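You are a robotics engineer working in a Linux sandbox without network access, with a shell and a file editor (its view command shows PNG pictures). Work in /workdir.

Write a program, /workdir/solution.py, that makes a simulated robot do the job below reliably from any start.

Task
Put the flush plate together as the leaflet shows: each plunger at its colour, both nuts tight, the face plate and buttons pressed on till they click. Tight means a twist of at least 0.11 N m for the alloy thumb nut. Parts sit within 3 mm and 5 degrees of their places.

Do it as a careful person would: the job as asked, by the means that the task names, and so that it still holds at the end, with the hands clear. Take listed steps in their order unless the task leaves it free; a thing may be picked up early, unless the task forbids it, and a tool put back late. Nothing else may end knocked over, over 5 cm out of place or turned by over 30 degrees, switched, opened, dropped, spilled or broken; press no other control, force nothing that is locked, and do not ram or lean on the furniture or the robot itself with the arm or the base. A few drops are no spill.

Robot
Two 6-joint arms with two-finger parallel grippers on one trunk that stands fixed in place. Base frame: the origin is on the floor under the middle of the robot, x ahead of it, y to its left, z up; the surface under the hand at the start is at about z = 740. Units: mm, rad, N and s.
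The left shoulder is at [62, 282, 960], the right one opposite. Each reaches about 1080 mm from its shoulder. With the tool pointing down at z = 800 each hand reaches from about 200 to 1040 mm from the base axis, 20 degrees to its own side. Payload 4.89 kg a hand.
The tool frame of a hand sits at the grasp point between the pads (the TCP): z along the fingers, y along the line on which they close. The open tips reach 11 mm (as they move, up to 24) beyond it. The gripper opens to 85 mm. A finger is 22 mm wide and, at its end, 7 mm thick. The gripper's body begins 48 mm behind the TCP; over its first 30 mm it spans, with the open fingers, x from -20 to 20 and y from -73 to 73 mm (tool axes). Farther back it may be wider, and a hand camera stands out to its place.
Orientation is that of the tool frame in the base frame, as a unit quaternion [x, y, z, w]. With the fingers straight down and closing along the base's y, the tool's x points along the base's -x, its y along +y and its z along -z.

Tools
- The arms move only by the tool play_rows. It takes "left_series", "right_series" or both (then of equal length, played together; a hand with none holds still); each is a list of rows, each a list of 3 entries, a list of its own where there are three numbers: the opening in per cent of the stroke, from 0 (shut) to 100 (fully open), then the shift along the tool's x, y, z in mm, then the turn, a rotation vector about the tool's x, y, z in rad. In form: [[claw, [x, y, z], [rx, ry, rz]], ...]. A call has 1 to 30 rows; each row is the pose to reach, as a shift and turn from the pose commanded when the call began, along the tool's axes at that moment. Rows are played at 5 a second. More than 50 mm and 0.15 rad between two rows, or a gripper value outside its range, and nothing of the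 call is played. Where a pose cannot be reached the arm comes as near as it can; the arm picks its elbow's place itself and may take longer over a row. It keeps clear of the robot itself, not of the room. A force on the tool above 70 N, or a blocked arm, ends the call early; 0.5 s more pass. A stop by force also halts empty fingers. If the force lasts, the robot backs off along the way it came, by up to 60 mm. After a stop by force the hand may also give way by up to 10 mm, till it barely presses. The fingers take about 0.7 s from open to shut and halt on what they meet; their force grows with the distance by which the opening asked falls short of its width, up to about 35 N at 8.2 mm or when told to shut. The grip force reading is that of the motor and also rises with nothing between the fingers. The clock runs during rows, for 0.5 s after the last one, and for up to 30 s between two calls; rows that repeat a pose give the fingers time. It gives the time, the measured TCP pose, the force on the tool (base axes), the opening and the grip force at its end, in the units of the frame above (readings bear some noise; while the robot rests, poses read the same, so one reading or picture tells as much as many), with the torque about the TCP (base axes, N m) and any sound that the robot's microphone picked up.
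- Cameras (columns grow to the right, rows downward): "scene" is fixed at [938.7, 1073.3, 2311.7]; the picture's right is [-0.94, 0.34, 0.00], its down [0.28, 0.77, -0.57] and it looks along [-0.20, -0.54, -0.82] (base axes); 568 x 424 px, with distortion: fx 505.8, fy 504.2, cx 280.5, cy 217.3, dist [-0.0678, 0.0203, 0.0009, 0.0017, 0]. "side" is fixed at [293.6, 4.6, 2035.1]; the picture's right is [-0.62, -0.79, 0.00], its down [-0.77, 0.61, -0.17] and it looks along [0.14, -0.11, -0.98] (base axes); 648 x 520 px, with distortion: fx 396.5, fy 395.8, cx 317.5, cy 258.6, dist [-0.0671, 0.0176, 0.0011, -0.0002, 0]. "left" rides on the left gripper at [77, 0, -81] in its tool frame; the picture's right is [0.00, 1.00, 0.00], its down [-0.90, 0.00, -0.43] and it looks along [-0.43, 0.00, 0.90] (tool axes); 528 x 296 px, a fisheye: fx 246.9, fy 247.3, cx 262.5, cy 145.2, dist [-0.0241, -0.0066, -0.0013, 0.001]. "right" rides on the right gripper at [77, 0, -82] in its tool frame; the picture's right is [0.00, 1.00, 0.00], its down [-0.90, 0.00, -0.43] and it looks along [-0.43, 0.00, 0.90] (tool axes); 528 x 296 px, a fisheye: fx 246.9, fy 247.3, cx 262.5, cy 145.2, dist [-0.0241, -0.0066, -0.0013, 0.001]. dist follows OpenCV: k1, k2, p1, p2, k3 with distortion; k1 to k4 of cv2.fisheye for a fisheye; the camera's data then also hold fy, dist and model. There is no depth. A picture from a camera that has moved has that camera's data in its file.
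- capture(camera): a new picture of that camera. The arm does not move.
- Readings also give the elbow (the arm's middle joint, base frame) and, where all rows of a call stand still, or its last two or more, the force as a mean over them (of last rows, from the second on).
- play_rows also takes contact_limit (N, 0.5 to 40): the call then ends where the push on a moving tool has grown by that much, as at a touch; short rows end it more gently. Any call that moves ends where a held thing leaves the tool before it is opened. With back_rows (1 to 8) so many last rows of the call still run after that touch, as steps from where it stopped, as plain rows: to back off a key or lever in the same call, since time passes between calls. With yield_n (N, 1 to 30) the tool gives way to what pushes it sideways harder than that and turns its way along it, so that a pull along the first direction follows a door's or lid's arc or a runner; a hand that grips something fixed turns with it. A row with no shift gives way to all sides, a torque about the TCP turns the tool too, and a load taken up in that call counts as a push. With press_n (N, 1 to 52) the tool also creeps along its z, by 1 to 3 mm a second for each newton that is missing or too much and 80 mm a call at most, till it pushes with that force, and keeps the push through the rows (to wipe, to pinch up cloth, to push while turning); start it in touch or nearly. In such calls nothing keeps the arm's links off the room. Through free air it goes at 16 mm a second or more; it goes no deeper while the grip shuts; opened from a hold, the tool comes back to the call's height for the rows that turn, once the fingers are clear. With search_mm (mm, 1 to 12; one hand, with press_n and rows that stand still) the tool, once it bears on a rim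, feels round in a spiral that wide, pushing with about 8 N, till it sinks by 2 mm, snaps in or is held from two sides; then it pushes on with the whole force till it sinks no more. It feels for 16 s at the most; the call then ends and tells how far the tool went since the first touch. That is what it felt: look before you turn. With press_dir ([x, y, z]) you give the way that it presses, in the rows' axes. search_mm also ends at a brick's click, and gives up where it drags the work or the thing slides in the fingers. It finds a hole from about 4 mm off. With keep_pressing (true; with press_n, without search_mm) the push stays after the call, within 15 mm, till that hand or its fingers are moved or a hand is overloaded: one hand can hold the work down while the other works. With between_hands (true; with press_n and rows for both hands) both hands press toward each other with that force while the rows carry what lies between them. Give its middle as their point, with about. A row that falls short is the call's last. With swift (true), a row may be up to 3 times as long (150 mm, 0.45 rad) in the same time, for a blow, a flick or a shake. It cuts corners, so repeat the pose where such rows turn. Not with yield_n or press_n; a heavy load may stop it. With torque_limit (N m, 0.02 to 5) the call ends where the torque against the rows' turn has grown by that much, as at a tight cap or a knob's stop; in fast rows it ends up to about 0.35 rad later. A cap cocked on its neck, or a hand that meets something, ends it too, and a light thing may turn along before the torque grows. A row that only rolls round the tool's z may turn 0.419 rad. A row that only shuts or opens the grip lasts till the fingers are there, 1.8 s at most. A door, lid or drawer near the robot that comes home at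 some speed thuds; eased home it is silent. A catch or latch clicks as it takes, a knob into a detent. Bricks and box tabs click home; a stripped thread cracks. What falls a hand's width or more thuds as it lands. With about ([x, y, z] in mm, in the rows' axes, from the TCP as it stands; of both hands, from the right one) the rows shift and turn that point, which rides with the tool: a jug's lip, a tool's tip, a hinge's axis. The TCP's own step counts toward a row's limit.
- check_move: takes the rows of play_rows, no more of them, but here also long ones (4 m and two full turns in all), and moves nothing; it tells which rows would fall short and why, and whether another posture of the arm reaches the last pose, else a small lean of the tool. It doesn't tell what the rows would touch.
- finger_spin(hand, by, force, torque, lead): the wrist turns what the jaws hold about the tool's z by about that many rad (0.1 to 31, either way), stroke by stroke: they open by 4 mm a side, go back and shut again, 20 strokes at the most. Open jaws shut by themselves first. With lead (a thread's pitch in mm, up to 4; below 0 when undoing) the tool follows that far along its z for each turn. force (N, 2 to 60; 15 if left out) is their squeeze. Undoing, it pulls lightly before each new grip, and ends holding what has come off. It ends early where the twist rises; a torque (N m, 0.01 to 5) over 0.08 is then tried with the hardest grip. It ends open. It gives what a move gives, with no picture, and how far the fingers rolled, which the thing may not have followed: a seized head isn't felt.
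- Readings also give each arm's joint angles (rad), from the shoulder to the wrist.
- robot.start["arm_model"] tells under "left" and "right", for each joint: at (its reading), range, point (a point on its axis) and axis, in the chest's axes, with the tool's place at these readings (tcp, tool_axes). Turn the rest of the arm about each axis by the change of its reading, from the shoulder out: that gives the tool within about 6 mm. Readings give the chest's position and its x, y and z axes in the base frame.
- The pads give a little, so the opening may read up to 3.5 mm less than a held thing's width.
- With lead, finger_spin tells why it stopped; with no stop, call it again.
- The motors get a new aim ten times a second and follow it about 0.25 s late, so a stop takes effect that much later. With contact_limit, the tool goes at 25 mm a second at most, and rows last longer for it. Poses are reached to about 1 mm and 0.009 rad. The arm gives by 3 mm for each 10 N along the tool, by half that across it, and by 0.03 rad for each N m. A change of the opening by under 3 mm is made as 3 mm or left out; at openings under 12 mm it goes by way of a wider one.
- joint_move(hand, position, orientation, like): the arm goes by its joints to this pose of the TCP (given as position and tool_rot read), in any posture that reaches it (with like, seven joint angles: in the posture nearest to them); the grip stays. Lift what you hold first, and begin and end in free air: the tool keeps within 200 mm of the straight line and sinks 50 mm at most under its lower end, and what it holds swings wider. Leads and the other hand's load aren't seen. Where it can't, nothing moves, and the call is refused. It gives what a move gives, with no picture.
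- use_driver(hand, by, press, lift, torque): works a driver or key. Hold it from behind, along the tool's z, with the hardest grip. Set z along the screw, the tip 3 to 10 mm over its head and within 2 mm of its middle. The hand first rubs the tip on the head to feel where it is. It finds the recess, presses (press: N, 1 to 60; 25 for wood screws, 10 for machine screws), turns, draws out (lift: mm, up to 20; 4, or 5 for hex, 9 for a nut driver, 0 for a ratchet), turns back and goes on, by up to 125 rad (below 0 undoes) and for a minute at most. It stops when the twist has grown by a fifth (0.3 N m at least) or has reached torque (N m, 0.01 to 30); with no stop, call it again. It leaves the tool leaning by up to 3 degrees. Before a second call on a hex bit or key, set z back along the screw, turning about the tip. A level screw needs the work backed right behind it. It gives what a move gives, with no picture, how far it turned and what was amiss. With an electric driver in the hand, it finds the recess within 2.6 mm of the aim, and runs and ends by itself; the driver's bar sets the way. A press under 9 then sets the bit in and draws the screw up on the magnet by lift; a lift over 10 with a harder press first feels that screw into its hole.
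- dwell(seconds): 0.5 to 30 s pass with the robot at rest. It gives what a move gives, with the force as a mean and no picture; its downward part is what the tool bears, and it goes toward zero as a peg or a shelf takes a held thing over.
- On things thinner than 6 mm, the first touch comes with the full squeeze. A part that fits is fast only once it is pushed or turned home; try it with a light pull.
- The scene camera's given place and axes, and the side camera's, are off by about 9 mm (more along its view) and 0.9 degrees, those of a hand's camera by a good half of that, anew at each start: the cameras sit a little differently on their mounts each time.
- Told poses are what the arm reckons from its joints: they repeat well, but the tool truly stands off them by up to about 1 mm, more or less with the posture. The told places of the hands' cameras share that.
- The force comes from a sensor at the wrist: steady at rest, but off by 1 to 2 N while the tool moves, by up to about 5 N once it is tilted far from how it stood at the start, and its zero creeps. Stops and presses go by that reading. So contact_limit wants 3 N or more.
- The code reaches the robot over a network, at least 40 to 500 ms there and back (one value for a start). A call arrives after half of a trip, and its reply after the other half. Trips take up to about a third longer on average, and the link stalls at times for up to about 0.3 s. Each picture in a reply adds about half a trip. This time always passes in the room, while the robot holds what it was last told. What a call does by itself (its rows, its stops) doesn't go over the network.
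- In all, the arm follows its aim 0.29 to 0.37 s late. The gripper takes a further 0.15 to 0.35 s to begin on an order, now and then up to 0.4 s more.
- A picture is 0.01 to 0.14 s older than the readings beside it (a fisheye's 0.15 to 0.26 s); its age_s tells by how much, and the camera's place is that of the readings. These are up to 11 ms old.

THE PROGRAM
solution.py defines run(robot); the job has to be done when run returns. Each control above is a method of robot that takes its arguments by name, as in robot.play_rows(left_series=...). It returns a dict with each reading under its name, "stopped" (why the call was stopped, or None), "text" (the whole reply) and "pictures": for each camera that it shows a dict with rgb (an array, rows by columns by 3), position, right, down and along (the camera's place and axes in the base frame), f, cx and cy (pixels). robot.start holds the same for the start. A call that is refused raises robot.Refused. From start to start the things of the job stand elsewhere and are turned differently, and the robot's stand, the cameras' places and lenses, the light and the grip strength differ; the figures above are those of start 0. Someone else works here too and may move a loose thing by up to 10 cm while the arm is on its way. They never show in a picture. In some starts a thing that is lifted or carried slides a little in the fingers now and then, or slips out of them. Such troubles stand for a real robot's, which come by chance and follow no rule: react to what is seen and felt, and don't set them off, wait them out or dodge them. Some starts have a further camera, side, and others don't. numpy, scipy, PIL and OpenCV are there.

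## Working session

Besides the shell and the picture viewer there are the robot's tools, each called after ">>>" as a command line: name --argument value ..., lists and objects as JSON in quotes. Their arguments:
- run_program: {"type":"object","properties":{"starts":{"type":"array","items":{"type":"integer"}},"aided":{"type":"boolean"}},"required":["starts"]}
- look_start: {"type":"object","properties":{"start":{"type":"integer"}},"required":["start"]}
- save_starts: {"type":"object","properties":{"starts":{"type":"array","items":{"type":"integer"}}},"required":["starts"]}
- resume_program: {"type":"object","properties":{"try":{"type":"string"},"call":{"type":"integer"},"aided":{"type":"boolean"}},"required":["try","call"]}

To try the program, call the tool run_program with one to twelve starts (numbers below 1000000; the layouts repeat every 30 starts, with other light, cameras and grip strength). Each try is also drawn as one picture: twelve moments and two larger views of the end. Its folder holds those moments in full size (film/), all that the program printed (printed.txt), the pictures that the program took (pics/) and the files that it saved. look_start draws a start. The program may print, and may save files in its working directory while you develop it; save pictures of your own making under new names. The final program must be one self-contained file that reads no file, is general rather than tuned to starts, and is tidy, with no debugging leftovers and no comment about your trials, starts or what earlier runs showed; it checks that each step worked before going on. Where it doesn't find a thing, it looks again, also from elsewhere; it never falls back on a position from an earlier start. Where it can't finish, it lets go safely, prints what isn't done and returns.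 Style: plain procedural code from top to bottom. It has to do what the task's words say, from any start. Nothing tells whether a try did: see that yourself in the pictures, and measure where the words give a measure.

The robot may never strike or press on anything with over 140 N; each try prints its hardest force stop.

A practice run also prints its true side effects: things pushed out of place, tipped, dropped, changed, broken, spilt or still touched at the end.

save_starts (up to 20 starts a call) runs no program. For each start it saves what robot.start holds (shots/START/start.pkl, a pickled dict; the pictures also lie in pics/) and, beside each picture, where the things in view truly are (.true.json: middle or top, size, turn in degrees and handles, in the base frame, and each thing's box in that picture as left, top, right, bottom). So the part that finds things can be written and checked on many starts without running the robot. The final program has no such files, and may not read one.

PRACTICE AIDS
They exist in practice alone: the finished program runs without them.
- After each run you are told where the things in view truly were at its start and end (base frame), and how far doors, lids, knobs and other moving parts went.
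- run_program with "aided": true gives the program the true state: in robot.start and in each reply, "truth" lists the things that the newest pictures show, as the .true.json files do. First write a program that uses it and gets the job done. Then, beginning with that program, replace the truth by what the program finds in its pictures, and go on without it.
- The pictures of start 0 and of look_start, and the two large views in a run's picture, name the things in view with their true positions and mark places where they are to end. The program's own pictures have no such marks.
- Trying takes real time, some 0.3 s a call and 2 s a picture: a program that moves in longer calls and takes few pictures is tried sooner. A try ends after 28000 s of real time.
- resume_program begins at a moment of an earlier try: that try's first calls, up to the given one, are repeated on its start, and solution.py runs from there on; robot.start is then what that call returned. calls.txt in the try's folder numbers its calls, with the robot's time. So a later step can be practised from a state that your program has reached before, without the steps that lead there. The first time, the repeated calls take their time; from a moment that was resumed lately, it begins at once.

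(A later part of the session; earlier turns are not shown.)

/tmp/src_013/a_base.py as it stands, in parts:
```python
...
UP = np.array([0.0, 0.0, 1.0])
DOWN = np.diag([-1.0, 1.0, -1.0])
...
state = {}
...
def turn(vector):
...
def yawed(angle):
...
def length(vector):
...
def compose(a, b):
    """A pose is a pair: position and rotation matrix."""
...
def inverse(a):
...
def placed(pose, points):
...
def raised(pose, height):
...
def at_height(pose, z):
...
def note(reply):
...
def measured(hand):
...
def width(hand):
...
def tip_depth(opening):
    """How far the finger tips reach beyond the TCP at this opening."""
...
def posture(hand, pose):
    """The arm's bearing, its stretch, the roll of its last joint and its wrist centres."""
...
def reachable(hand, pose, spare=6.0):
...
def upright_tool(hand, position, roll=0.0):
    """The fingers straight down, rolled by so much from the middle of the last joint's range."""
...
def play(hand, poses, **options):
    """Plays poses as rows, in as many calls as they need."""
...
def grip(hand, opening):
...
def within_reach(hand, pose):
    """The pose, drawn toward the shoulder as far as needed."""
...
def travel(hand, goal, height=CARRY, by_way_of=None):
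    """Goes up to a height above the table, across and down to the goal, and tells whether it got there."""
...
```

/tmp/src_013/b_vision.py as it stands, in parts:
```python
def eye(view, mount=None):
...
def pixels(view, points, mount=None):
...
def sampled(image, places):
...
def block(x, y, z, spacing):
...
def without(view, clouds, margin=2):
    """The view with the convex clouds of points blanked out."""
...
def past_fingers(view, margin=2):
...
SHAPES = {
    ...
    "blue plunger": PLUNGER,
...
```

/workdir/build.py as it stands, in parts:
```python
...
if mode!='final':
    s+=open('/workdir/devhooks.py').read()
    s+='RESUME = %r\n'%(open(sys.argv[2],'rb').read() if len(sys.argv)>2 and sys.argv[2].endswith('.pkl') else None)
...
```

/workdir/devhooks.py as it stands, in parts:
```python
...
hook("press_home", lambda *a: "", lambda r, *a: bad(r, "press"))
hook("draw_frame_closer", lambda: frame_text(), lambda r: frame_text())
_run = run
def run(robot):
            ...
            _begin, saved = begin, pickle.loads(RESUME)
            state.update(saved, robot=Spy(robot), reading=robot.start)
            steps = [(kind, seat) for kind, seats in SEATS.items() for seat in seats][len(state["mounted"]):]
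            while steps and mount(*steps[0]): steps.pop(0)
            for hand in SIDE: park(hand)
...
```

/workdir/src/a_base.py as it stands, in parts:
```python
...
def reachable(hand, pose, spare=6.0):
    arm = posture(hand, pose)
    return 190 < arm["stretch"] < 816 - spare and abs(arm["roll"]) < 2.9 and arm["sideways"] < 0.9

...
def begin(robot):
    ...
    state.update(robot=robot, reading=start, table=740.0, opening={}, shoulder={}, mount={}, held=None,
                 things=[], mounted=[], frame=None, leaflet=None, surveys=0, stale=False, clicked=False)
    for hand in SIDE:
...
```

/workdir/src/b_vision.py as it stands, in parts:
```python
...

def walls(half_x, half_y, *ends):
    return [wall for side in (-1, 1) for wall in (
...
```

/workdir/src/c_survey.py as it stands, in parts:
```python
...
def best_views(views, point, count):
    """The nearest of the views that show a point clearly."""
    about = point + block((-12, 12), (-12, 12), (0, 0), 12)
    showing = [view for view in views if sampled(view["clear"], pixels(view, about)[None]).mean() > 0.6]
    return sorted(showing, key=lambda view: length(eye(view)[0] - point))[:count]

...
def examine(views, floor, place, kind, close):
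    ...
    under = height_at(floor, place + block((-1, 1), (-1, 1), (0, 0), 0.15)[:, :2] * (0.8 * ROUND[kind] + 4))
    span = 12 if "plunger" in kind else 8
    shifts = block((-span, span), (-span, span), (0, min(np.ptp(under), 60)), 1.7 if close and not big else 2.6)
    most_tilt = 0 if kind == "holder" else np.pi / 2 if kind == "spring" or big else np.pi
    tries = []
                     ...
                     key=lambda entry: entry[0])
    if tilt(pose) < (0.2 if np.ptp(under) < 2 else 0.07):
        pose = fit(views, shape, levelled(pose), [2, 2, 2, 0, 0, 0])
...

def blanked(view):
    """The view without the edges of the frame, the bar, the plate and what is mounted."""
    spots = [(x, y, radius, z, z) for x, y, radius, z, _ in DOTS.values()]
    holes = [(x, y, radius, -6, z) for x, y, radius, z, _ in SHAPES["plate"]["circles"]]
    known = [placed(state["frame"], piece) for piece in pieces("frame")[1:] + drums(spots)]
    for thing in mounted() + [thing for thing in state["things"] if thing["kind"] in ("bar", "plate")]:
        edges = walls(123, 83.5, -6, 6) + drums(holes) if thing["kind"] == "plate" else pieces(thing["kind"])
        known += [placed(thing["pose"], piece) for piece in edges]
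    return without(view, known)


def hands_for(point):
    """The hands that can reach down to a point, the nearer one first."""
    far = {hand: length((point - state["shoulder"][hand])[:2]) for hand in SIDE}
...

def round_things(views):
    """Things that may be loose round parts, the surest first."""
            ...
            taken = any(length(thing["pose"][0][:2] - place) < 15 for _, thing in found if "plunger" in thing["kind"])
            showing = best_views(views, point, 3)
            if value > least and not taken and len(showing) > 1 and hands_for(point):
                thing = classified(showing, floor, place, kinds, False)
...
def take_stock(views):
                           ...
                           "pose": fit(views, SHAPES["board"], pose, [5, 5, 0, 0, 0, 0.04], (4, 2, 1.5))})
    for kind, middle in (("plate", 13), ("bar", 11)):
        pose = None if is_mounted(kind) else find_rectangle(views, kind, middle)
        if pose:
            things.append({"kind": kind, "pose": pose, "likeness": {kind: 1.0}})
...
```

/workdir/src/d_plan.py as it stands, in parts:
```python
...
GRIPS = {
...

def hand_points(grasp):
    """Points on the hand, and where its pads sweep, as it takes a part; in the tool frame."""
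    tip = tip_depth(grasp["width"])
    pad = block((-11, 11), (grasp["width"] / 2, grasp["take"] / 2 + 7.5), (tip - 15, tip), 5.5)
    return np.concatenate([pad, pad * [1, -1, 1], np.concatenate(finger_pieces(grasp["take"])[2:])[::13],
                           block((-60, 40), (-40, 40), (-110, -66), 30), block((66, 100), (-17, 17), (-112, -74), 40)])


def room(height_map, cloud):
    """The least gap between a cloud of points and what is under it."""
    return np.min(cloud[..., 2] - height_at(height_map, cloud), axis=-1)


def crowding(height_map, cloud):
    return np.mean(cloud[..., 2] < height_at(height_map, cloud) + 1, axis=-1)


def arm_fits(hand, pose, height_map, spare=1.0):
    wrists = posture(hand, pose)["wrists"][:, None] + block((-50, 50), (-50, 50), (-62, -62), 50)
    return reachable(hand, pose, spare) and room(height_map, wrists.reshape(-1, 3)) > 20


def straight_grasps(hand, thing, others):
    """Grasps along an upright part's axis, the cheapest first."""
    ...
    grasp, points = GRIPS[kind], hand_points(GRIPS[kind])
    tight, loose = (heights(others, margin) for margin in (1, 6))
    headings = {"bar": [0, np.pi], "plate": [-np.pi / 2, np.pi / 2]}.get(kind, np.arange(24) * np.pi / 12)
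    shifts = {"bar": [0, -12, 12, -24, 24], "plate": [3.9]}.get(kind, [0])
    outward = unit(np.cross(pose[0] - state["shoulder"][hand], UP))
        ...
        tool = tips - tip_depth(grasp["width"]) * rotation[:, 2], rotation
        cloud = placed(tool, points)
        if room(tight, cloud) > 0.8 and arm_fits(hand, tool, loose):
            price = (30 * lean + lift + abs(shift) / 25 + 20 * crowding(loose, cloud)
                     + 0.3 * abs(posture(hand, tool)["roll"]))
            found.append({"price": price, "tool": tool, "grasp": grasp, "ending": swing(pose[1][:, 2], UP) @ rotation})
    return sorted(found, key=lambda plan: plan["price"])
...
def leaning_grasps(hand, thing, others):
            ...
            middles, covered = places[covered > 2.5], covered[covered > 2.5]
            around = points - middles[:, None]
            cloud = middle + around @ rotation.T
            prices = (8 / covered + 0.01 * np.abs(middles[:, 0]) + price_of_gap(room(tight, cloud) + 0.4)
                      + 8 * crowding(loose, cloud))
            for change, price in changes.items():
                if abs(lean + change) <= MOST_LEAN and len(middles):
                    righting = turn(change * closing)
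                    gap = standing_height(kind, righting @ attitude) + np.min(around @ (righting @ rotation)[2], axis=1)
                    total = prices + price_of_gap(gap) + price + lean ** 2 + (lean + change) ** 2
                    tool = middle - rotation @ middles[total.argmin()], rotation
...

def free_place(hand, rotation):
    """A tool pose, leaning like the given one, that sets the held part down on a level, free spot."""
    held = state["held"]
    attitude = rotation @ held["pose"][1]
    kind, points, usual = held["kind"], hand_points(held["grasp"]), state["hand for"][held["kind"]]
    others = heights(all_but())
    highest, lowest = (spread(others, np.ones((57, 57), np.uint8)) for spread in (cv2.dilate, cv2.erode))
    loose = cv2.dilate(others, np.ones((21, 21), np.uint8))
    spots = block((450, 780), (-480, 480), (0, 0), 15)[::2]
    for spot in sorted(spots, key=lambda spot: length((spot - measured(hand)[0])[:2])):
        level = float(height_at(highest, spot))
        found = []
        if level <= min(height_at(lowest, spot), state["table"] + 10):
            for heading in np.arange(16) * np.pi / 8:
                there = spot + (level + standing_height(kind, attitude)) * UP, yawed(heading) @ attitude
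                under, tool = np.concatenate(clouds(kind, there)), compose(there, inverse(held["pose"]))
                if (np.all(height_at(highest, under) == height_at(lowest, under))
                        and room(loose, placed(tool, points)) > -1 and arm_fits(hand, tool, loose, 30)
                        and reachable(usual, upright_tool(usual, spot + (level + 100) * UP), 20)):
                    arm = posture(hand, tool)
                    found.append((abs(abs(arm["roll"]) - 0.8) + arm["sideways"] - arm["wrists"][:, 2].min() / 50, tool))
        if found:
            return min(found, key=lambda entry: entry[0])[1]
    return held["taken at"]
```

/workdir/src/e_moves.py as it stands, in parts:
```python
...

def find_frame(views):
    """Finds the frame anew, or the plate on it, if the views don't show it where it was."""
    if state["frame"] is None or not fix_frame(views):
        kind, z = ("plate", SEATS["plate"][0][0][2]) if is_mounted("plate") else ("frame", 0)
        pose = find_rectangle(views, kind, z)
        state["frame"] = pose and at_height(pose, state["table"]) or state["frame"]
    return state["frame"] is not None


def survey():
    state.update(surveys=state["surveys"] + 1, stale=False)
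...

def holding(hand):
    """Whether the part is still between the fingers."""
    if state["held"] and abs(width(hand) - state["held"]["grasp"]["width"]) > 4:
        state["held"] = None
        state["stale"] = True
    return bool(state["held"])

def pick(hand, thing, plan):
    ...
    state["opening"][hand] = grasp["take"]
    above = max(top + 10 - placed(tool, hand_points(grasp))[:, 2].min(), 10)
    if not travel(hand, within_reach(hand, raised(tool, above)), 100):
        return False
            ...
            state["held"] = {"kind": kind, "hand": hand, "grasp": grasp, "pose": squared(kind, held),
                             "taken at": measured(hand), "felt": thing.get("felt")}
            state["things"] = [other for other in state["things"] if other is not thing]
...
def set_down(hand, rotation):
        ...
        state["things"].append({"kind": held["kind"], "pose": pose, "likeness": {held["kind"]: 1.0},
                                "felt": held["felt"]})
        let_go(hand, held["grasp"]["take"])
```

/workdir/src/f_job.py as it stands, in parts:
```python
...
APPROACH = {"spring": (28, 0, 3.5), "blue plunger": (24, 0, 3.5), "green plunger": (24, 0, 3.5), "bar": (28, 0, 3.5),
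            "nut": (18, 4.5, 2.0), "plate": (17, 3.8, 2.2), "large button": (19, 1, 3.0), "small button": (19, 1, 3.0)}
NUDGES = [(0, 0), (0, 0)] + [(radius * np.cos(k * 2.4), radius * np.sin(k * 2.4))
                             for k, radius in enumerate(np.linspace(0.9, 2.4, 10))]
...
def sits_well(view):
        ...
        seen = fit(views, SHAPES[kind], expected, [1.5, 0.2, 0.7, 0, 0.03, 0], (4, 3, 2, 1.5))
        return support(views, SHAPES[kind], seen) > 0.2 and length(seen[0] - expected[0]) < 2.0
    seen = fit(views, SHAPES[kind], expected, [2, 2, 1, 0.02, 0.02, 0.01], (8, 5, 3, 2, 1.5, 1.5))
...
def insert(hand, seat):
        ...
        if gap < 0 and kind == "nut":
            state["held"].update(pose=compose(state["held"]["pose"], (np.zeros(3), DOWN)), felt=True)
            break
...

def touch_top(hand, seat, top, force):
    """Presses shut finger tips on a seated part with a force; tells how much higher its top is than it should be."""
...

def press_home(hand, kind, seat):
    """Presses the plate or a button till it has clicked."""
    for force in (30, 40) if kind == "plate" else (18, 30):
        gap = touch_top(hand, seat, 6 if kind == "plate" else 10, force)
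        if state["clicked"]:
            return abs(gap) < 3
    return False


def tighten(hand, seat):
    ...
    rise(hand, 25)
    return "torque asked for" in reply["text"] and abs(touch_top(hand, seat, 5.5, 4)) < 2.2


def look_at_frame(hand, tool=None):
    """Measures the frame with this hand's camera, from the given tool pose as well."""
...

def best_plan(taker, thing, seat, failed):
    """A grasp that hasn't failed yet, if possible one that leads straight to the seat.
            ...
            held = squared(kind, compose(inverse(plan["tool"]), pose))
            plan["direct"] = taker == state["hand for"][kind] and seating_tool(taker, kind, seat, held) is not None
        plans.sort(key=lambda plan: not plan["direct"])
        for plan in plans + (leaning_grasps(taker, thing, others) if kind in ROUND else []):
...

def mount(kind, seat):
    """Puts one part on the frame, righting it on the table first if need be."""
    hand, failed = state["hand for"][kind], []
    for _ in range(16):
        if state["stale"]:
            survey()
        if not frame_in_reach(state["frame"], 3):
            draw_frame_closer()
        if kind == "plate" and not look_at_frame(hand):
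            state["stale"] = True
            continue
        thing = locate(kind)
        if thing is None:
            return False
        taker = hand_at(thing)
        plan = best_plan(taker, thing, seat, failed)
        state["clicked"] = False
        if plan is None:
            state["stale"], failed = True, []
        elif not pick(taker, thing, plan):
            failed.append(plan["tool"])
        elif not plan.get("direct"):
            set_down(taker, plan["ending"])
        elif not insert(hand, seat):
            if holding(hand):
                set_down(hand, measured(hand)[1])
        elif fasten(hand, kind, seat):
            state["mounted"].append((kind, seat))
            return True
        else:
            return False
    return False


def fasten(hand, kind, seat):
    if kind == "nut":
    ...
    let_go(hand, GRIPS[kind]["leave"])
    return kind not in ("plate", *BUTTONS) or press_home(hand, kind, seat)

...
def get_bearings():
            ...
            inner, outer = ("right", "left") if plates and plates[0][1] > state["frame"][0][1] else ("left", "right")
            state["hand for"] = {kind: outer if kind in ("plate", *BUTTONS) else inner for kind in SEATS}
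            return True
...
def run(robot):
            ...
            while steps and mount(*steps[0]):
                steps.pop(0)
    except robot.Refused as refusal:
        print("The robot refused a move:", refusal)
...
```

```bash
cd /workdir; cp -r src /tmp/src_014; cat > ed.py <<'E'
def sub(f,a,b,n=1):
    s=open(f).read(); assert s.count(a)>=1,(f,a); assert n!=1 or s.count(a)==1,(f,a,s.count(a)); open(f,'w').write(s.replace(a,b))
def fn(f,name,text):
    """replace a top-level function"""
    import re
    s=open(f).read(); a=s.index('def '+name+'('); m=re.search(r'\n\n\n|\n*\Z',s[a:]); open(f,'w').write(s[:a]+text.strip('\n')+s[a+m.start():])
A,B,C,D,E,F=['src/'+n for n in ('a_base.py','b_vision.py','c_survey.py','d_plan.py','e_moves.py','f_job.py')]
E
python3 - <<'EOF'
from ed import *
sub(A,'abs(arm["roll"]) < 2.9 ','abs(arm["roll"]) < 2.98 ')
sub(A,'things=[], mounted=[], frame=None, leaflet=None, surveys=0, stale=False, clicked=False)','things=[], mounted=[], lost=set(), frame=None, leaflet=None, surveys=0, stale=False, clicked=False)')
sub(B,'''def walls(half_x''','''def hoops(circles, bottom):
    """The walls of holes, in short pieces."""
    rims = [np.stack([ring(x, y, radius, z)[0] for z in (bottom, top)], axis=1) for x, y, radius, top, _ in circles]
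    return [np.roll(rim, -k, axis=0)[:5].reshape(-1, 3) for rim in rims for k in range(0, len(rim), 4)]


def walls(half_x''')
fn(C,'find_rectangle','''
def find_rectangle(views, kind, middles):
    """The best fit of the frame, bar or plate, tried both ways round and at each height, and its support."""
    found = [(0.0, None, 0.0)]
    for middle in middles:
        for score, (position, rotation) in rectangles(views, kind, middle, 2):
            for way in (0, np.pi) if score > 0.27 else ():
                pose = fit(views, SHAPES[kind], (position, rotation @ yawed(way)), [6, 6, 4, 0, 0, 0.05], (5, 3, 2, 1.5))
                sure = support(views, SHAPES[kind], pose)
                dots = sum(colour_at(views, colour, placed(pose, [x, y, z]), 8)
                           for colour, (x, y, _, z, _) in DOTS.items() if kind == "frame")
                found.append((min(score, 0.7) + sure + 0.1 * dots, pose, sure))
    return max(found, key=lambda entry: entry[0])[1:]
''')
fn(C,'blanked','''
def blanked(view):
    """The view without the edges of the frame, the bar, the plate and what is mounted."""
    spots = [(x, y, radius, z, z) for x, y, radius, z, _ in DOTS.values()]
    known = [placed(state["frame"], piece) for piece in pieces("frame")[1:] + drums(spots)]
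    for thing in mounted() + [thing for thing in state["things"] if thing["kind"] in ("bar", "plate")]:
        shape = SHAPES[thing["kind"]]
        edges = drums(shape.get("cylinders", []))
        for half_x, half_y, _, top in shape.get("boxes", []):
            edges = walls(half_x + 1, half_y + 1, -top, top) + hoops(shape["circles"], -top)
        known += [placed(thing["pose"], piece) for piece in edges]
    return without(view, known)
''')
sub(C,'''    span = 12 if "plunger" in kind else 8
    shifts = block((-span, span), (-span, span), (0, min(np.ptp(under), 60)), 1.7 if close and not big else 2.6)
''','''    span = 13 if close or "plunger" in kind else 8
    sunk = 15 * (under.min() > state["table"] + 30)
    shifts = block((-span, span), (-span, span), (-sunk, min(np.ptp(under), 60)), 1.8 if close and not big else 2.6)
''')
sub(C,'''    if tilt(pose) < (0.2 if np.ptp(under) < 2 else 0.07):''','''    if tilt(pose) < (0.2 if np.ptp(under) + sunk < 2 else 0.07):''')
fn(C,'round_things','''
def rings(views, height, radius):
    """A map of how well a ring of edges with none inside it fits, at each place of a level plane."""
    far = 2 * np.hypot(*(np.indices((41, 41)) - 20))
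    on, inside = np.abs(far - radius) < 3, far < radius - 6
    edges = from_above(views, [view["edges"].max(axis=0) for view in views], height, 2.0)
    return cv2.filter2D(edges, -1, (on / on.sum() - inside / inside.sum()).astype(np.float32))


def round_things(views):
    """Things that may be loose round parts, the surest first."""
    def spots(pictures, height, blur):
        return cv2.GaussianBlur(from_above(views, pictures, height, 2.0), (0, 0), blur)

    floor = ground()
    open_table = (heights([])[::2, ::2] < 20) & (np.abs(table_grid(0, 2.0)[..., 1]) < 640)
    open_table = cv2.erode(open_table.astype(np.uint8), np.ones((15, 15), np.uint8))
    high = floor[::2, ::2] > 30
    searches = [(spots([np.maximum(colour_sign(view, colour), 0) for view in views], 25, 3), 0.2, 6,
                 [colour + " plunger"]) for colour in DOTS]
    searches += [(np.where(high, rings(views, 74, ROUND[kind]), rings(views, 23, ROUND[kind])), 0.18, 6, BUTTONS)
                 for kind in BUTTONS]
    odd = [oddness(view, 14) for view in views]
    searches.append((np.where(high, spots(odd, 52, 2.5), spots(odd, 16, 2.5)), 0.12, 40, SMALL))
    found = []
    for values, least, count, kinds in searches:
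        for value, place in peaks(values * open_table, 2.0, 18, count):
            point = np.array([*place, state["table"] + 16])
            taken = any(length(thing["pose"][0][:2] - place) < 15 for _, thing in found if "plunger" in thing["kind"])
            showing = best_views(views, point, 3) or best_views(views, point, 3, 0.25)
            if value > least and not taken and len(showing) > 1 and hands_for(point):
                thing = classified(showing, floor, place, kinds, False)
                thing["likeness"] = {kind: sure * min(1.0, value / (2 * least))
                                     for kind, sure in thing["likeness"].items()}
                if thing["likeness"][thing["kind"]] > (0.3 if kinds is BUTTONS else 0.2):
                    found.append((thing["likeness"][thing["kind"]] + (len(kinds) == 1), thing))
    things = []
    for _, thing in sorted(found, key=lambda entry: -entry[0]):
        if all(length(thing["pose"][0] - other["pose"][0]) > 4 + max(ROUND[thing["kind"]], ROUND[other["kind"]])
               for other in things):
            things.append(thing)
    return things
''')
sub(C,'''            showing = best_views(views, point, 3) or best_views(views, point, 3, 0.25)
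''','''            showing = best_views(views, point, 3)
''')
sub(C,'''    about = point + block((-12, 12), (-12, 12), (0, 0), 12)
    showing = [view for view in views if sampled(view["clear"], pixels(view, about)[None]).mean() > 0.6]
    return sorted(showing, key=lambda view: length(eye(view)[0] - point))[:count]''','''    about = point + block((-12, 12), (-12, 12), (0, 0), 6)
    shares = [(sampled(view["clear"], pixels(view, about)[None]).mean(), view) for view in views]
    return [view for _, view in sorted((entry for entry in shares if entry[0] > 0.3), key=lambda entry: (
        entry[0] < 0.6, length(eye(entry[1])[0] - point)))][:count]''')
sub(C,'''    for kind, middle in (("plate", 13), ("bar", 11)):
        pose = None if is_mounted(kind) else find_rectangle(views, kind, middle)
''','''    for kind, middles in (("plate", (13, 57)), ("bar", (11, 45))):
        pose = None if is_mounted(kind) else find_rectangle(views, kind, middles)[0]
''')
# planner
fn(D,'hand_points','''
def hand_points(grasp):
    """Points where the fingers sweep as they take a part, and coarser ones on the rest of the hand; in the tool frame."""
    tip, outer = tip_depth(grasp["width"]), grasp["take"] / 2
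    finger = np.concatenate([block((-11, 11), (grasp["width"] / 2, outer + 7.5), (tip - 15, tip), 5.5),
                             block((-7.5, 7.5), (outer + 7.5, outer + 13.5), (tip - 36, tip - 5), 8)])
    links = block((-20, 20), (0, outer + 28), (-66, tip - 39), 20)
    return (np.concatenate([finger, finger * [1, -1, 1]]),
            np.concatenate([links, links * [1, -1, 1], block((-55, 40), (-40, 40), (-170, -72), 26),
                            block((45, 100), (-17, 17), (-112, -74), 24)]))


def obstacles(things):
    """Height maps for the fingers, for what is merely close to them and for the rest of the hand."""
    return [heights(things, margin) for margin in (1, 6, 12)]


def hand_room(maps, points, positions, rotation):
    """The least gap under the hand at tool positions, and the share of the fingers that comes close to things."""
    fingers, body = (positions[..., None, :] + part @ rotation.T for part in points)
    return (np.minimum(room(maps[0], fingers), room(maps[2], body) - 3),
            np.mean(fingers[..., 2] < height_at(maps[1], fingers) + 1, axis=-1))
''')
s=open(D).read(); a=s.index('def crowding('); b=s.index('def arm_fits('); open(D,'w').write(s[:a]+s[b:])
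sub(D,'''    tight, loose = (heights(others, margin) for margin in (1, 6))
    headings''','''    maps = obstacles(others)
    headings''')
sub(D,'''        cloud = placed(tool, points)
        if room(tight, cloud) > 0.8 and arm_fits(hand, tool, loose):
            price = (30 * lean + lift + abs(shift) / 25 + 20 * crowding(loose, cloud)
                     + 0.3 * abs(posture(hand, tool)["roll"]))
''','''        gap, crowding = hand_room(maps, points, *tool)
        if gap > 0.8 and arm_fits(hand, tool, maps[2]):
            price = 30 * lean + lift + abs(shift) / 25 + 20 * crowding + 0.3 * abs(posture(hand, tool)["roll"])
''')
sub(D,'''    tight, loose = (heights(others, margin) for margin in (1, 6))
    axis = attitude[:, 2]
''','''    maps, axis = obstacles(others), attitude[:, 2]
''')
sub(D,'''            around = points - middles[:, None]
            cloud = middle + around @ rotation.T
            prices = (8 / covered + 0.01 * np.abs(middles[:, 0]) + price_of_gap(room(tight, cloud) + 0.4)
                      + 8 * crowding(loose, cloud))
''','''            gap, crowding = hand_room(maps, points, middle - middles @ rotation.T, rotation)
            prices = 8 / covered + 0.01 * np.abs(middles[:, 0]) + price_of_gap(gap + 0.4) + 8 * crowding
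''')
sub(D,'''                    gap = standing_height(kind, righting @ attitude) + np.min(around @ (righting @ rotation)[2], axis=1)
''','''                    up = (righting @ rotation)[2]
                    gap = standing_height(kind, righting @ attitude) + np.min(np.concatenate(points) @ up) - middles @ up
''')
sub(D,'''arm_fits(hand, tool, loose):
                        found''','''arm_fits(hand, tool, maps[2]):
                        found''')
fn(D,'free_place','''
def free_place(hand, rotation):
    """A tool pose, leaning like the given one, that sets the held part down on a level, free spot."""
    held = state["held"]
    kind, points, usual = held["kind"], hand_points(held["grasp"]), state["hand for"][held["kind"]]
    attitude = rotation @ held["pose"][1]
    others, window = heights(all_but()), np.ones((57, 57) if kind in ROUND else (21, 21), np.uint8)
    highest, lowest = cv2.dilate(others, window), cv2.erode(others, window)
    maps = [heights(all_but(), margin) for margin in (10, 10, 22)]
    spots = block((450, 780), (-480, 480), (0, 0), 15)[::2]
    for spot in sorted(spots, key=lambda spot: length((spot - measured(hand)[0])[:2])):
        level = float(height_at(highest, spot))
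        found = []
        if level <= min(height_at(lowest, spot), state["table"] + 10):
            for heading in np.arange(16) * np.pi / 8:
                there = spot + (level + standing_height(kind, attitude)) * UP, yawed(heading) @ attitude
                under, tool = np.concatenate(clouds(kind, there)), compose(there, inverse(held["pose"]))
                arm = posture(hand, tool)
                if (np.all(height_at(highest, under) == height_at(lowest, under))
                        and (kind in ROUND or 0.35 < abs(arm["roll"]) < 2.7)
                        and hand_room(maps, points, *tool)[0] > -3.5 and arm_fits(hand, tool, maps[2], 30)
                        and reachable(usual, upright_tool(usual, spot + (level + 100) * UP), 20)):
                    found.append((abs(abs(arm["roll"]) - 0.8) + arm["sideways"] - arm["wrists"][:, 2].min() / 50, tool))
        if found:
            return min(found, key=lambda entry: entry[0])[1]
    return held["taken at"]
''')
# moves
fn(E,'find_frame','''
def find_frame(views):
    """Finds the frame anew, or the plate on it, if the views don't show it where it was."""
    if state["frame"] is None or not fix_frame(views):
        kind, z = ("plate", SEATS["plate"][0][0][2]) if is_mounted("plate") else ("frame", 0)
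        pose, sure = find_rectangle(views, kind, [z])
        if pose and (state["frame"] is None or sure > 0.4):
            state["frame"] = at_height(pose, state["table"])
    return state["frame"] is not None
''')
fn(E,'inspect','''
def tell_way_up(views, nut, top):
    """Tells a nut's top from its bottom by the hole, which is wider below, unless its way up is known."""
    shape, (position, rotation) = SHAPES["nut"], nut["pose"]
    up, down = sorted([nut["pose"], (position, rotation @ DOWN)], key=tilt)
    if nut.get("known") and abs(rotation[:, 2] @ top) > 0.5:
        nut["pose"] = up if up[1][:, 2] @ top > 0 else down
    elif tilt(up) < 1:
        nut["known"] = support(views, shape, up) < support(views, shape, down) + 0.06
        nut["pose"] = down if nut["known"] else up


def fit_flat_part(views, kind, pose):
    """Fits the bar or the plate, from tilted poses as well if it doesn't lie where it was thought to."""
    starts = [(raised(pose, lift), [4, 4, 4, 0.05, 0.05, 0.03], (8, 5)) for lift in (-3, 0, 3)]
    starts += [(compose(pose, (lift * UP, turn([roll, pitch, 0]))), [9, 9, 9, 0.2, 0.1, 0.06], (16, 12, 8, 5))
               for lift, roll, pitch in product((0, -14, 14), (0, -0.3, 0.3), (0, -0.2, 0.2))]
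    found = []
    for start, slack, reaches in starts:
        if len(found) < 3 or max(sure for sure, _ in found) < 0.62:
            pose = fit(views, SHAPES[kind], start, slack, (*reaches, 3, 2, 1.5, 1.5))
            found.append((support(views, SHAPES[kind], pose), pose))
    return max(found, key=lambda entry: entry[0])


def inspect(thing, wanted):
    """Looks at a thing from near by, and corrects what it is and how it lies."""
    hand, (middle, attitude) = hand_at({**thing, "kind": wanted}), thing["pose"]
    if wanted in ROUND:
        views = [blanked(past_fingers(view)) for view in close_views(hand, middle, 82, [-1.9, 0, 1.9])]
        views = [with_edges(view, 2.0 if wanted in BUTTONS else 1.2) for view in views]
        for board in state["things"]:
            if board["kind"] == "board":
                board["pose"] = fit(views, SHAPES["board"], board["pose"], [1, 1, 0, 0, 0, 0.005])
        kinds = next((group for group in (SMALL, BUTTONS) if wanted in group), [wanted])
        thing.update(classified(views, ground(), middle[:2], kinds, True))
        if thing["kind"] == "nut":
            tell_way_up(views, thing, attitude[:, 2])
    else:
        height = max(130, middle[2] - state["table"] + 110)
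        views = [past_fingers(view) for view in close_views(hand, middle, height, [-1.5, 0, 1.5])]
        sure, pose = fit_flat_part(views, wanted, thing["pose"])
        thing.update(pose=levelled(pose) if tilt(pose) < 0.02 else pose, likeness={wanted: sure - 0.1})
''')
sub(E,'''        state["held"] = None
        state["stale"] = True
''','''        lose(state["held"]["kind"])
''')
sub(E,'''def holding(hand):''','''def lose(kind):
    state["lost"].add(kind)
    state.update(held=None, stale=True)


def holding(hand):''')
sub(E,'placed(tool, hand_points(grasp))[:, 2].min(), 10)','placed(tool, hand_points(grasp)[0])[:, 2].min(), 10)')
sub(E,'''    if not travel(hand, within_reach(hand, raised(tool, above)), 100):''','''    if not travel(hand, within_reach(hand, raised(tool, above))):''')
sub(E,'"felt": thing.get("felt")','"known": thing.get("known")')
sub(E,'"felt": held["felt"]','"known": held["known"]')
sub(F,'felt=True','known=True')
sub(F,'"plate": (17, 3.8, 2.2)','"plate": (17, 3.0, 2.9)')
sub(F,'length(seen[0] - expected[0]) < 2.0','length(seen[0] - expected[0]) < 2.6')
fn(F,'touch_top','''
def touch_top(hand, kind, seat, force=4.0, start=12.0):
    """Presses shut finger tips on a part at its seat; tells how much higher its top is than it is in the end."""
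    top = max(piece[:, 2].max() for piece in pieces(kind))
    roll = np.clip(posture(hand, measured(hand))["roll"], -2.5, 2.5)
    tool = upright_tool(hand, placed(state["frame"], seat[0] + (top + tip_depth(0)) * UP), roll)
    travel(hand, within_reach(hand, raised(tool, start)))
    grip(hand, 0)
    gap = lower(hand, tool, 4 + force / 1.5, limit=force)
    rise(hand, 22)
    return gap
''')
fn(F,'press_home','''
def press_home(hand, kind, seat):
    """Presses the plate or a button till it has clicked."""
    for force in (30, 40) if kind == "plate" else (18, 30):
        gap = touch_top(hand, kind, seat, force)
        if state["clicked"]:
            return abs(gap) < 3
    return False
''')
sub(F,'''abs(touch_top(hand, seat, 5.5, 4)) < 2.2
''','''abs(touch_top(hand, "nut", seat)) < 2.2


def take_nut_off(hand, seat, gap):
    """Takes a nut that isn't tight off its stud, if there is one, and sets it down."""
    grasp = GRIPS["nut"]
    middle = placed(state["frame"], seat[0] + np.clip(gap, 0, 12) * UP)
    tool = middle + (grasp["tips"] + tip_depth(grasp["width"])) * UP, measured(hand)[1]
    grip(hand, grasp["take"])
    if lower(hand, tool, 0) < 3:
        grip(hand, 0)
        state["held"] = {"kind": "nut", "hand": hand, "grasp": grasp, "taken at": tool, "known": False,
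                         "pose": squared("nut", compose(inverse(tool), (middle, np.eye(3))))}
        for _ in range(3):
            if not holding(hand):
                break
            reply = note(state["robot"].finger_spin(hand=hand, by=-31, force=20, lead=-0.8))
            if "stopped:" in reply["text"]:
                break
        play(hand, [measured(hand)])
    if not holding(hand):
        grip(hand, grasp["take"])
    rise(hand, 30)
    if holding(hand):
        set_down(hand, measured(hand)[1])


def came_to_its_seat(hand, kind, seat):
    """Feels whether a part that was lost lies on its seat, and if so presses it home where that is needed."""
    take_over(hand)
    _, rest, leeway = APPROACH[kind]
    gap = touch_top(hand, kind, seat, start=45)
    if kind == "nut":
        take_nut_off(hand, seat, gap)
        return False
    return -2.5 < gap < rest + leeway and (kind not in PRESSED or press_home(hand, kind, seat))
''')
sub(F,'''NUDGES = [(0, 0), (0, 0)]''','''PRESSED = ["plate", *BUTTONS]
NUDGES = [(0, 0), (0, 0)]''')
sub(F,'kind not in ("plate", *BUTTONS) or press_home','kind not in PRESSED or press_home')
sub(F,'if kind in ("plate", *BUTTONS) else inner','if kind in PRESSED else inner')
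fn(F,'look_at_frame','''
def look_at_frame(hand):
    """Measures the frame with this hand's camera."""
    return fix_frame(close_views(hand, state["frame"][0], 110, [-1.5, 1.5]), (8, 5, 3, 2, 1.5, 1.5))
''')
fn(F,'mount','''
def mount(kind, seat):
    """Puts one part on the frame, righting it on the table first if need be."""
    hand, failed = state["hand for"][kind], []
    for attempt in range(20):
        if kind in state["lost"] and (state["stale"] or not attempt) and came_to_its_seat(hand, kind, seat):
            return True
        if state["stale"]:
            survey()
        if not frame_in_reach(state["frame"], 3):
            draw_frame_closer()
        thing = locate(kind)
        if thing is None:
            return False
        if kind == "plate" and not lies_on_frame(thing) and not look_at_frame(hand):
            state["stale"] = True
            continue
        taker = hand_at(thing)
        plan = best_plan(taker, thing, seat, failed)
        state["clicked"] = False
        if plan is None:
            state["stale"], failed = True, []
        elif not pick(taker, thing, plan):
            failed.append(plan["tool"])
        elif not plan.get("direct"):
            set_down(taker, plan["ending"])
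        elif not insert(hand, seat):
            if holding(hand):
                set_down(hand, measured(hand)[1])
        elif fasten(hand, kind, seat):
            return True
        else:
            lose(kind)
    return False
''')
sub(F,'''            plan["direct"] = taker == state["hand for"][kind] and seating_tool(taker, kind, seat, held) is not None
''','''            plan["direct"] = (taker == state["hand for"][kind] and not (kind == "plate" and lies_on_frame(thing))
                              and seating_tool(taker, kind, seat, held) is not None)
''')
sub(F,'''def best_plan(''','''def lies_on_frame(thing):
    return thing["pose"][0][2] > state["table"] + 24 and length(thing["pose"][0] - state["frame"][0]) < 230


def best_plan(''')
sub(F,'''                steps.pop(0)
''','''                state["mounted"].append(steps.pop(0))
''')
sub('devhooks.py','while steps and mount(*steps[0]): steps.pop(0)','while steps and mount(*steps[0]): state["mounted"].append(steps.pop(0))')
sub('devhooks.py','state.update(saved, robot=Spy(robot), reading=robot.start)','state.update({"lost": set(), **saved}, robot=Spy(robot), reading=robot.start)')
sub('devhooks.py','''hook("draw_frame_closer"''','''hook("came_to_its_seat", lambda *a: "", lambda r, *a: (DEV["notes"].append("SEATED") if r else None, r)[1])
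hook("lose", None, lambda r, k: (DEV["notes"].append("lost " + k), k)[1])
hook("draw_frame_closer"''')
EOF
python3 build.py; python3 t15.py | grep -v "cost 0\.[5-8]"; python3 t17.py redo runs/013* runs/014*
```

```text
dev 1627 lines
0 spring 90 cost 4.04 w 26.0 lean 0 -> 0 rest 90 to [-30. -27.  -0.] 1.8 0.3
1 spring 90 cost 1.92 w 26.4 lean 45 -> -45 rest 0 to [ -9. -16.   0.] 1.8 0.3
1 spring 90 cost 2.89 w 26.4 lean 56 -> -25 rest 10 to [-37.  -4.   1.] 1.8 0.4
1 nut 0 cost 1.55 w 19.6 lean 0 -> 0 rest 0 to [ 6. 35.  0.] 0.5 0.3
2 nut 0 cost 1.55 w 19.6 lean 0 -> 0 rest 0 to [-25.  -4.   0.] 0.5 0.3
3 nut 29 cost 3.36 w 19.6 lean 40 -> 11 rest 0 to [-9. 40. -3.] 0.5 0.4
3 nut 41 cost 2.04 w 19.6 lean 40 -> -1 rest 0 to [ -7. -20.  -3.] 0.6 0.4
4 spring 90 cost 2.0 w 26.4 lean -35 -> 55 rest 0 to [ -8. -11.  -3.] 1.9 0.3
4 nut 29 cost 1.65 w 19.6 lean 5 -> -10 rest 14 to [  4. -21.  -0.] 0.5 0.3
5 nut 31 cost 4.1 w 19.6 lean -10 -> 7 rest 14 to [ -2. -61.   5.] 0.5 0.2
7 nut 42 cost 2.19 w 19.6 lean 5 -> -23 rest 14 to [-31. -15.   0.] 0.5 0.3
9 blue plunger 110 cost 2.58 w 14.0 lean 15 -> -28 rest 67 to [-125.   -4.   10.] 0.3 0.4
10 spring 90 cost 1.92 w 26.4 lean -45 -> 45 rest 0 to [-9. 15.  0.] 1.4 0.2
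10 plate 0 cost 0.16 w 37.6 lean 0 -> 0 rest 0 to [-303. -135.   -9.] 0.1 1.9
12 spring 0 cost 2.42 w 26.4 lean 56 -> 56 rest 0 to [143. -11.   8.] 0.5 0.2
14 spring 90 cost 2.44 w 26.4 lean 45 -> -45 rest 0 to [-20. -20.  -2.] 1.4 0.2
16 nut 90 cost 3.75 w 11.0 lean 10 -> 10 rest 90 to [-19.   6.  -0.] 1.1 0.3
18 spring 90 cost 4.03 w 26.0 lean 0 -> 0 rest 90 to [-28.  -9.  -0.] 1.2 0.2
19 nut 90 cost 4.19 w 11.0 lean 0 -> 0 rest 90 to [-48.  -7.  -0.] 0.8 0.2
20 spring 90 cost 2.76 w 26.4 lean -25 -> 55 rest 10 to [-33.  41.  -7.] 1.5 0.2
21 nut 90 cost 3.12 w 19.6 lean -10 -> 51 rest 29 to [-67.  11.  -1.] 1.0 0.3
22 spring 90 cost 1.92 w 26.4 lean 45 -> -45 rest 0 to [-72. -68.   0.] 1.6 0.2
22 nut 90 cost 4.19 w 11.0 lean 0 -> 0 rest 90 to [-8. 31. -0.] 0.8 0.3
23 blue plunger 3 cost 0.49 w 14.0 lean 0 -> 0 rest 0 to [61. -4. -0.] 0.4 0.3
23 green plunger 110 cost 2.58 w 14.0 lean -15 -> 28 rest 67 to [-9. -3. 10.] 0.3 0.2
24 nut 30 cost 1.78 w 19.6 lean 30 -> 0 rest 0 to [-23.   3.  -2.] 0.3 0.2
25 nut 43 cost 1.96 w 19.6 lean 20 -> -8 rest 14 to [ -1. -31.  -2.] 0.3 0.2
26 spring 90 cost 1.92 w 26.4 lean 45 -> -45 rest 0 to [-3. 14.  0.] 1.3 0.2
27 spring 90 cost 1.92 w 26.4 lean 45 -> -45 rest 0 to [-13. -12.   0.] 1.3 0.2
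29 nut 90 cost 3.04 w 19.6 lean 56 -> -6 rest 29 to [ -6. -22.   3.] 0.8 0.2
013_start2 [] 7 15
013_start28 [] 3 14
013_start6 [] 7 16
013_start9 [] 2 13
014_start120 [] 8 15
014_start121 [] 1 13
014_start129 [] 2 16
014_start130 [] 9 22
014_start131 [] 7 22
014_start134 [] 4 19
014_start136 ['nut as spring d [10. -4. 17.] tilt 90'] 2 13
014_start139 [] 4 18
014_start142 [] 2 15
014_start143 [] 5 21
014_start149 ['nut as nut d [ 9. -1.  4.] tilt 90'] 4 19
014_start28 [] 3 17
```

```bash
cd /workdir; python3 - <<'EOF'
from ed import *
fn(F,'take_nut_off','''
def take_nut_off(hand, seat, gap):
    """Takes a nut that isn't tight off its stud, if there is one. One that slid right down is upside down."""
    grasp = GRIPS["nut"]
    middle = placed(state["frame"], seat[0] + np.clip(gap, 0, 12) * UP)
    tool = middle + (grasp["tips"] + tip_depth(grasp["width"])) * UP, measured(hand)[1]
    grip(hand, grasp["take"])
    if lower(hand, tool, 0) < 3:
        grip(hand, 0)
    for _ in range(3 if abs(width(hand) - grasp["width"]) < 3 else 0):
        if "stopped:" in note(state["robot"].finger_spin(hand=hand, by=-31, force=20, lead=-0.8))["text"]:
            break
    if abs(width(hand) - grasp["width"]) < 3:
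        held = compose(inverse(tool), (middle, DOWN if gap < 1.5 else np.eye(3)))
        state.update(stale=False, held={"kind": "nut", "hand": hand, "grasp": grasp, "pose": squared("nut", held),
                                        "taken at": tool, "known": gap < 1.5})
    else:
        grip(hand, grasp["take"])
    rise(hand, 30)
    if holding(hand):
        set_down(hand, measured(hand)[1])
''')
EOF
cat > inject.py <<'E'
_carry = carry
CH = {}
def carry(hand, goal):
    rng = CH.setdefault("rng", np.random.default_rng(int(abs(state["frame"][0][0] * 1000)) % 100000))
    kind = state["held"]["kind"]
    if sys._getframe(1).f_code.co_name == "insert" and CH.get("n", 0) < 5 and kind not in CH and rng.random() < 0.45:
        CH["n"] = CH.get("n", 0) + 1; CH[kind] = 1
        mode = rng.random()
        if mode < 0.3: there = goal
        else:
            a, r = rng.random() * 6.28, 5 + 100 * rng.random() ** 1.5
            there = within_reach(hand, at_height((goal[0] + [r * np.cos(a), r * np.sin(a), 0], goal[1]), state["table"] + CARRY))
        _carry(hand, there)
        if state["held"]:
            w = state["held"]["grasp"]["width"]; grip(hand, w + 7); grip(hand, 0)
            T = state["robot"].capture(camera=hand)
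            LOG("INJECTED DROP", kind, "offset", np.round(there[0] - goal[0]), [(t["centre"], t["tilt"], np.round(placed(inverse(state["frame"]), t["centre"]))) for t in DEV["truth"] if kind_of(t["name"]) == kind])
            DEV["notes"].append("DROP")
        return holding(hand) and False
    return _carry(hand, goal)
E
python3 build.py dev inject.py; tail -30 solution.py | head -12
```

```text
dev 1646 lines
            steps = [(kind, seat) for kind, seats in SEATS.items() for seat in seats][len(state["mounted"]):]
            while steps and mount(*steps[0]): state["mounted"].append(steps.pop(0))
            for hand in SIDE: park(hand)
        else:
            _run(Spy(robot))
    except Exception:
        print(traceback.format_exc()[-1500:])
    print("clock", state["reading"]["clock"], "calls", DEV["calls"], "pictures", DEV["n"], "mounted", len(state["mounted"]), DEV["notes"])
RESUME = None

_carry = carry
CH = {}
```

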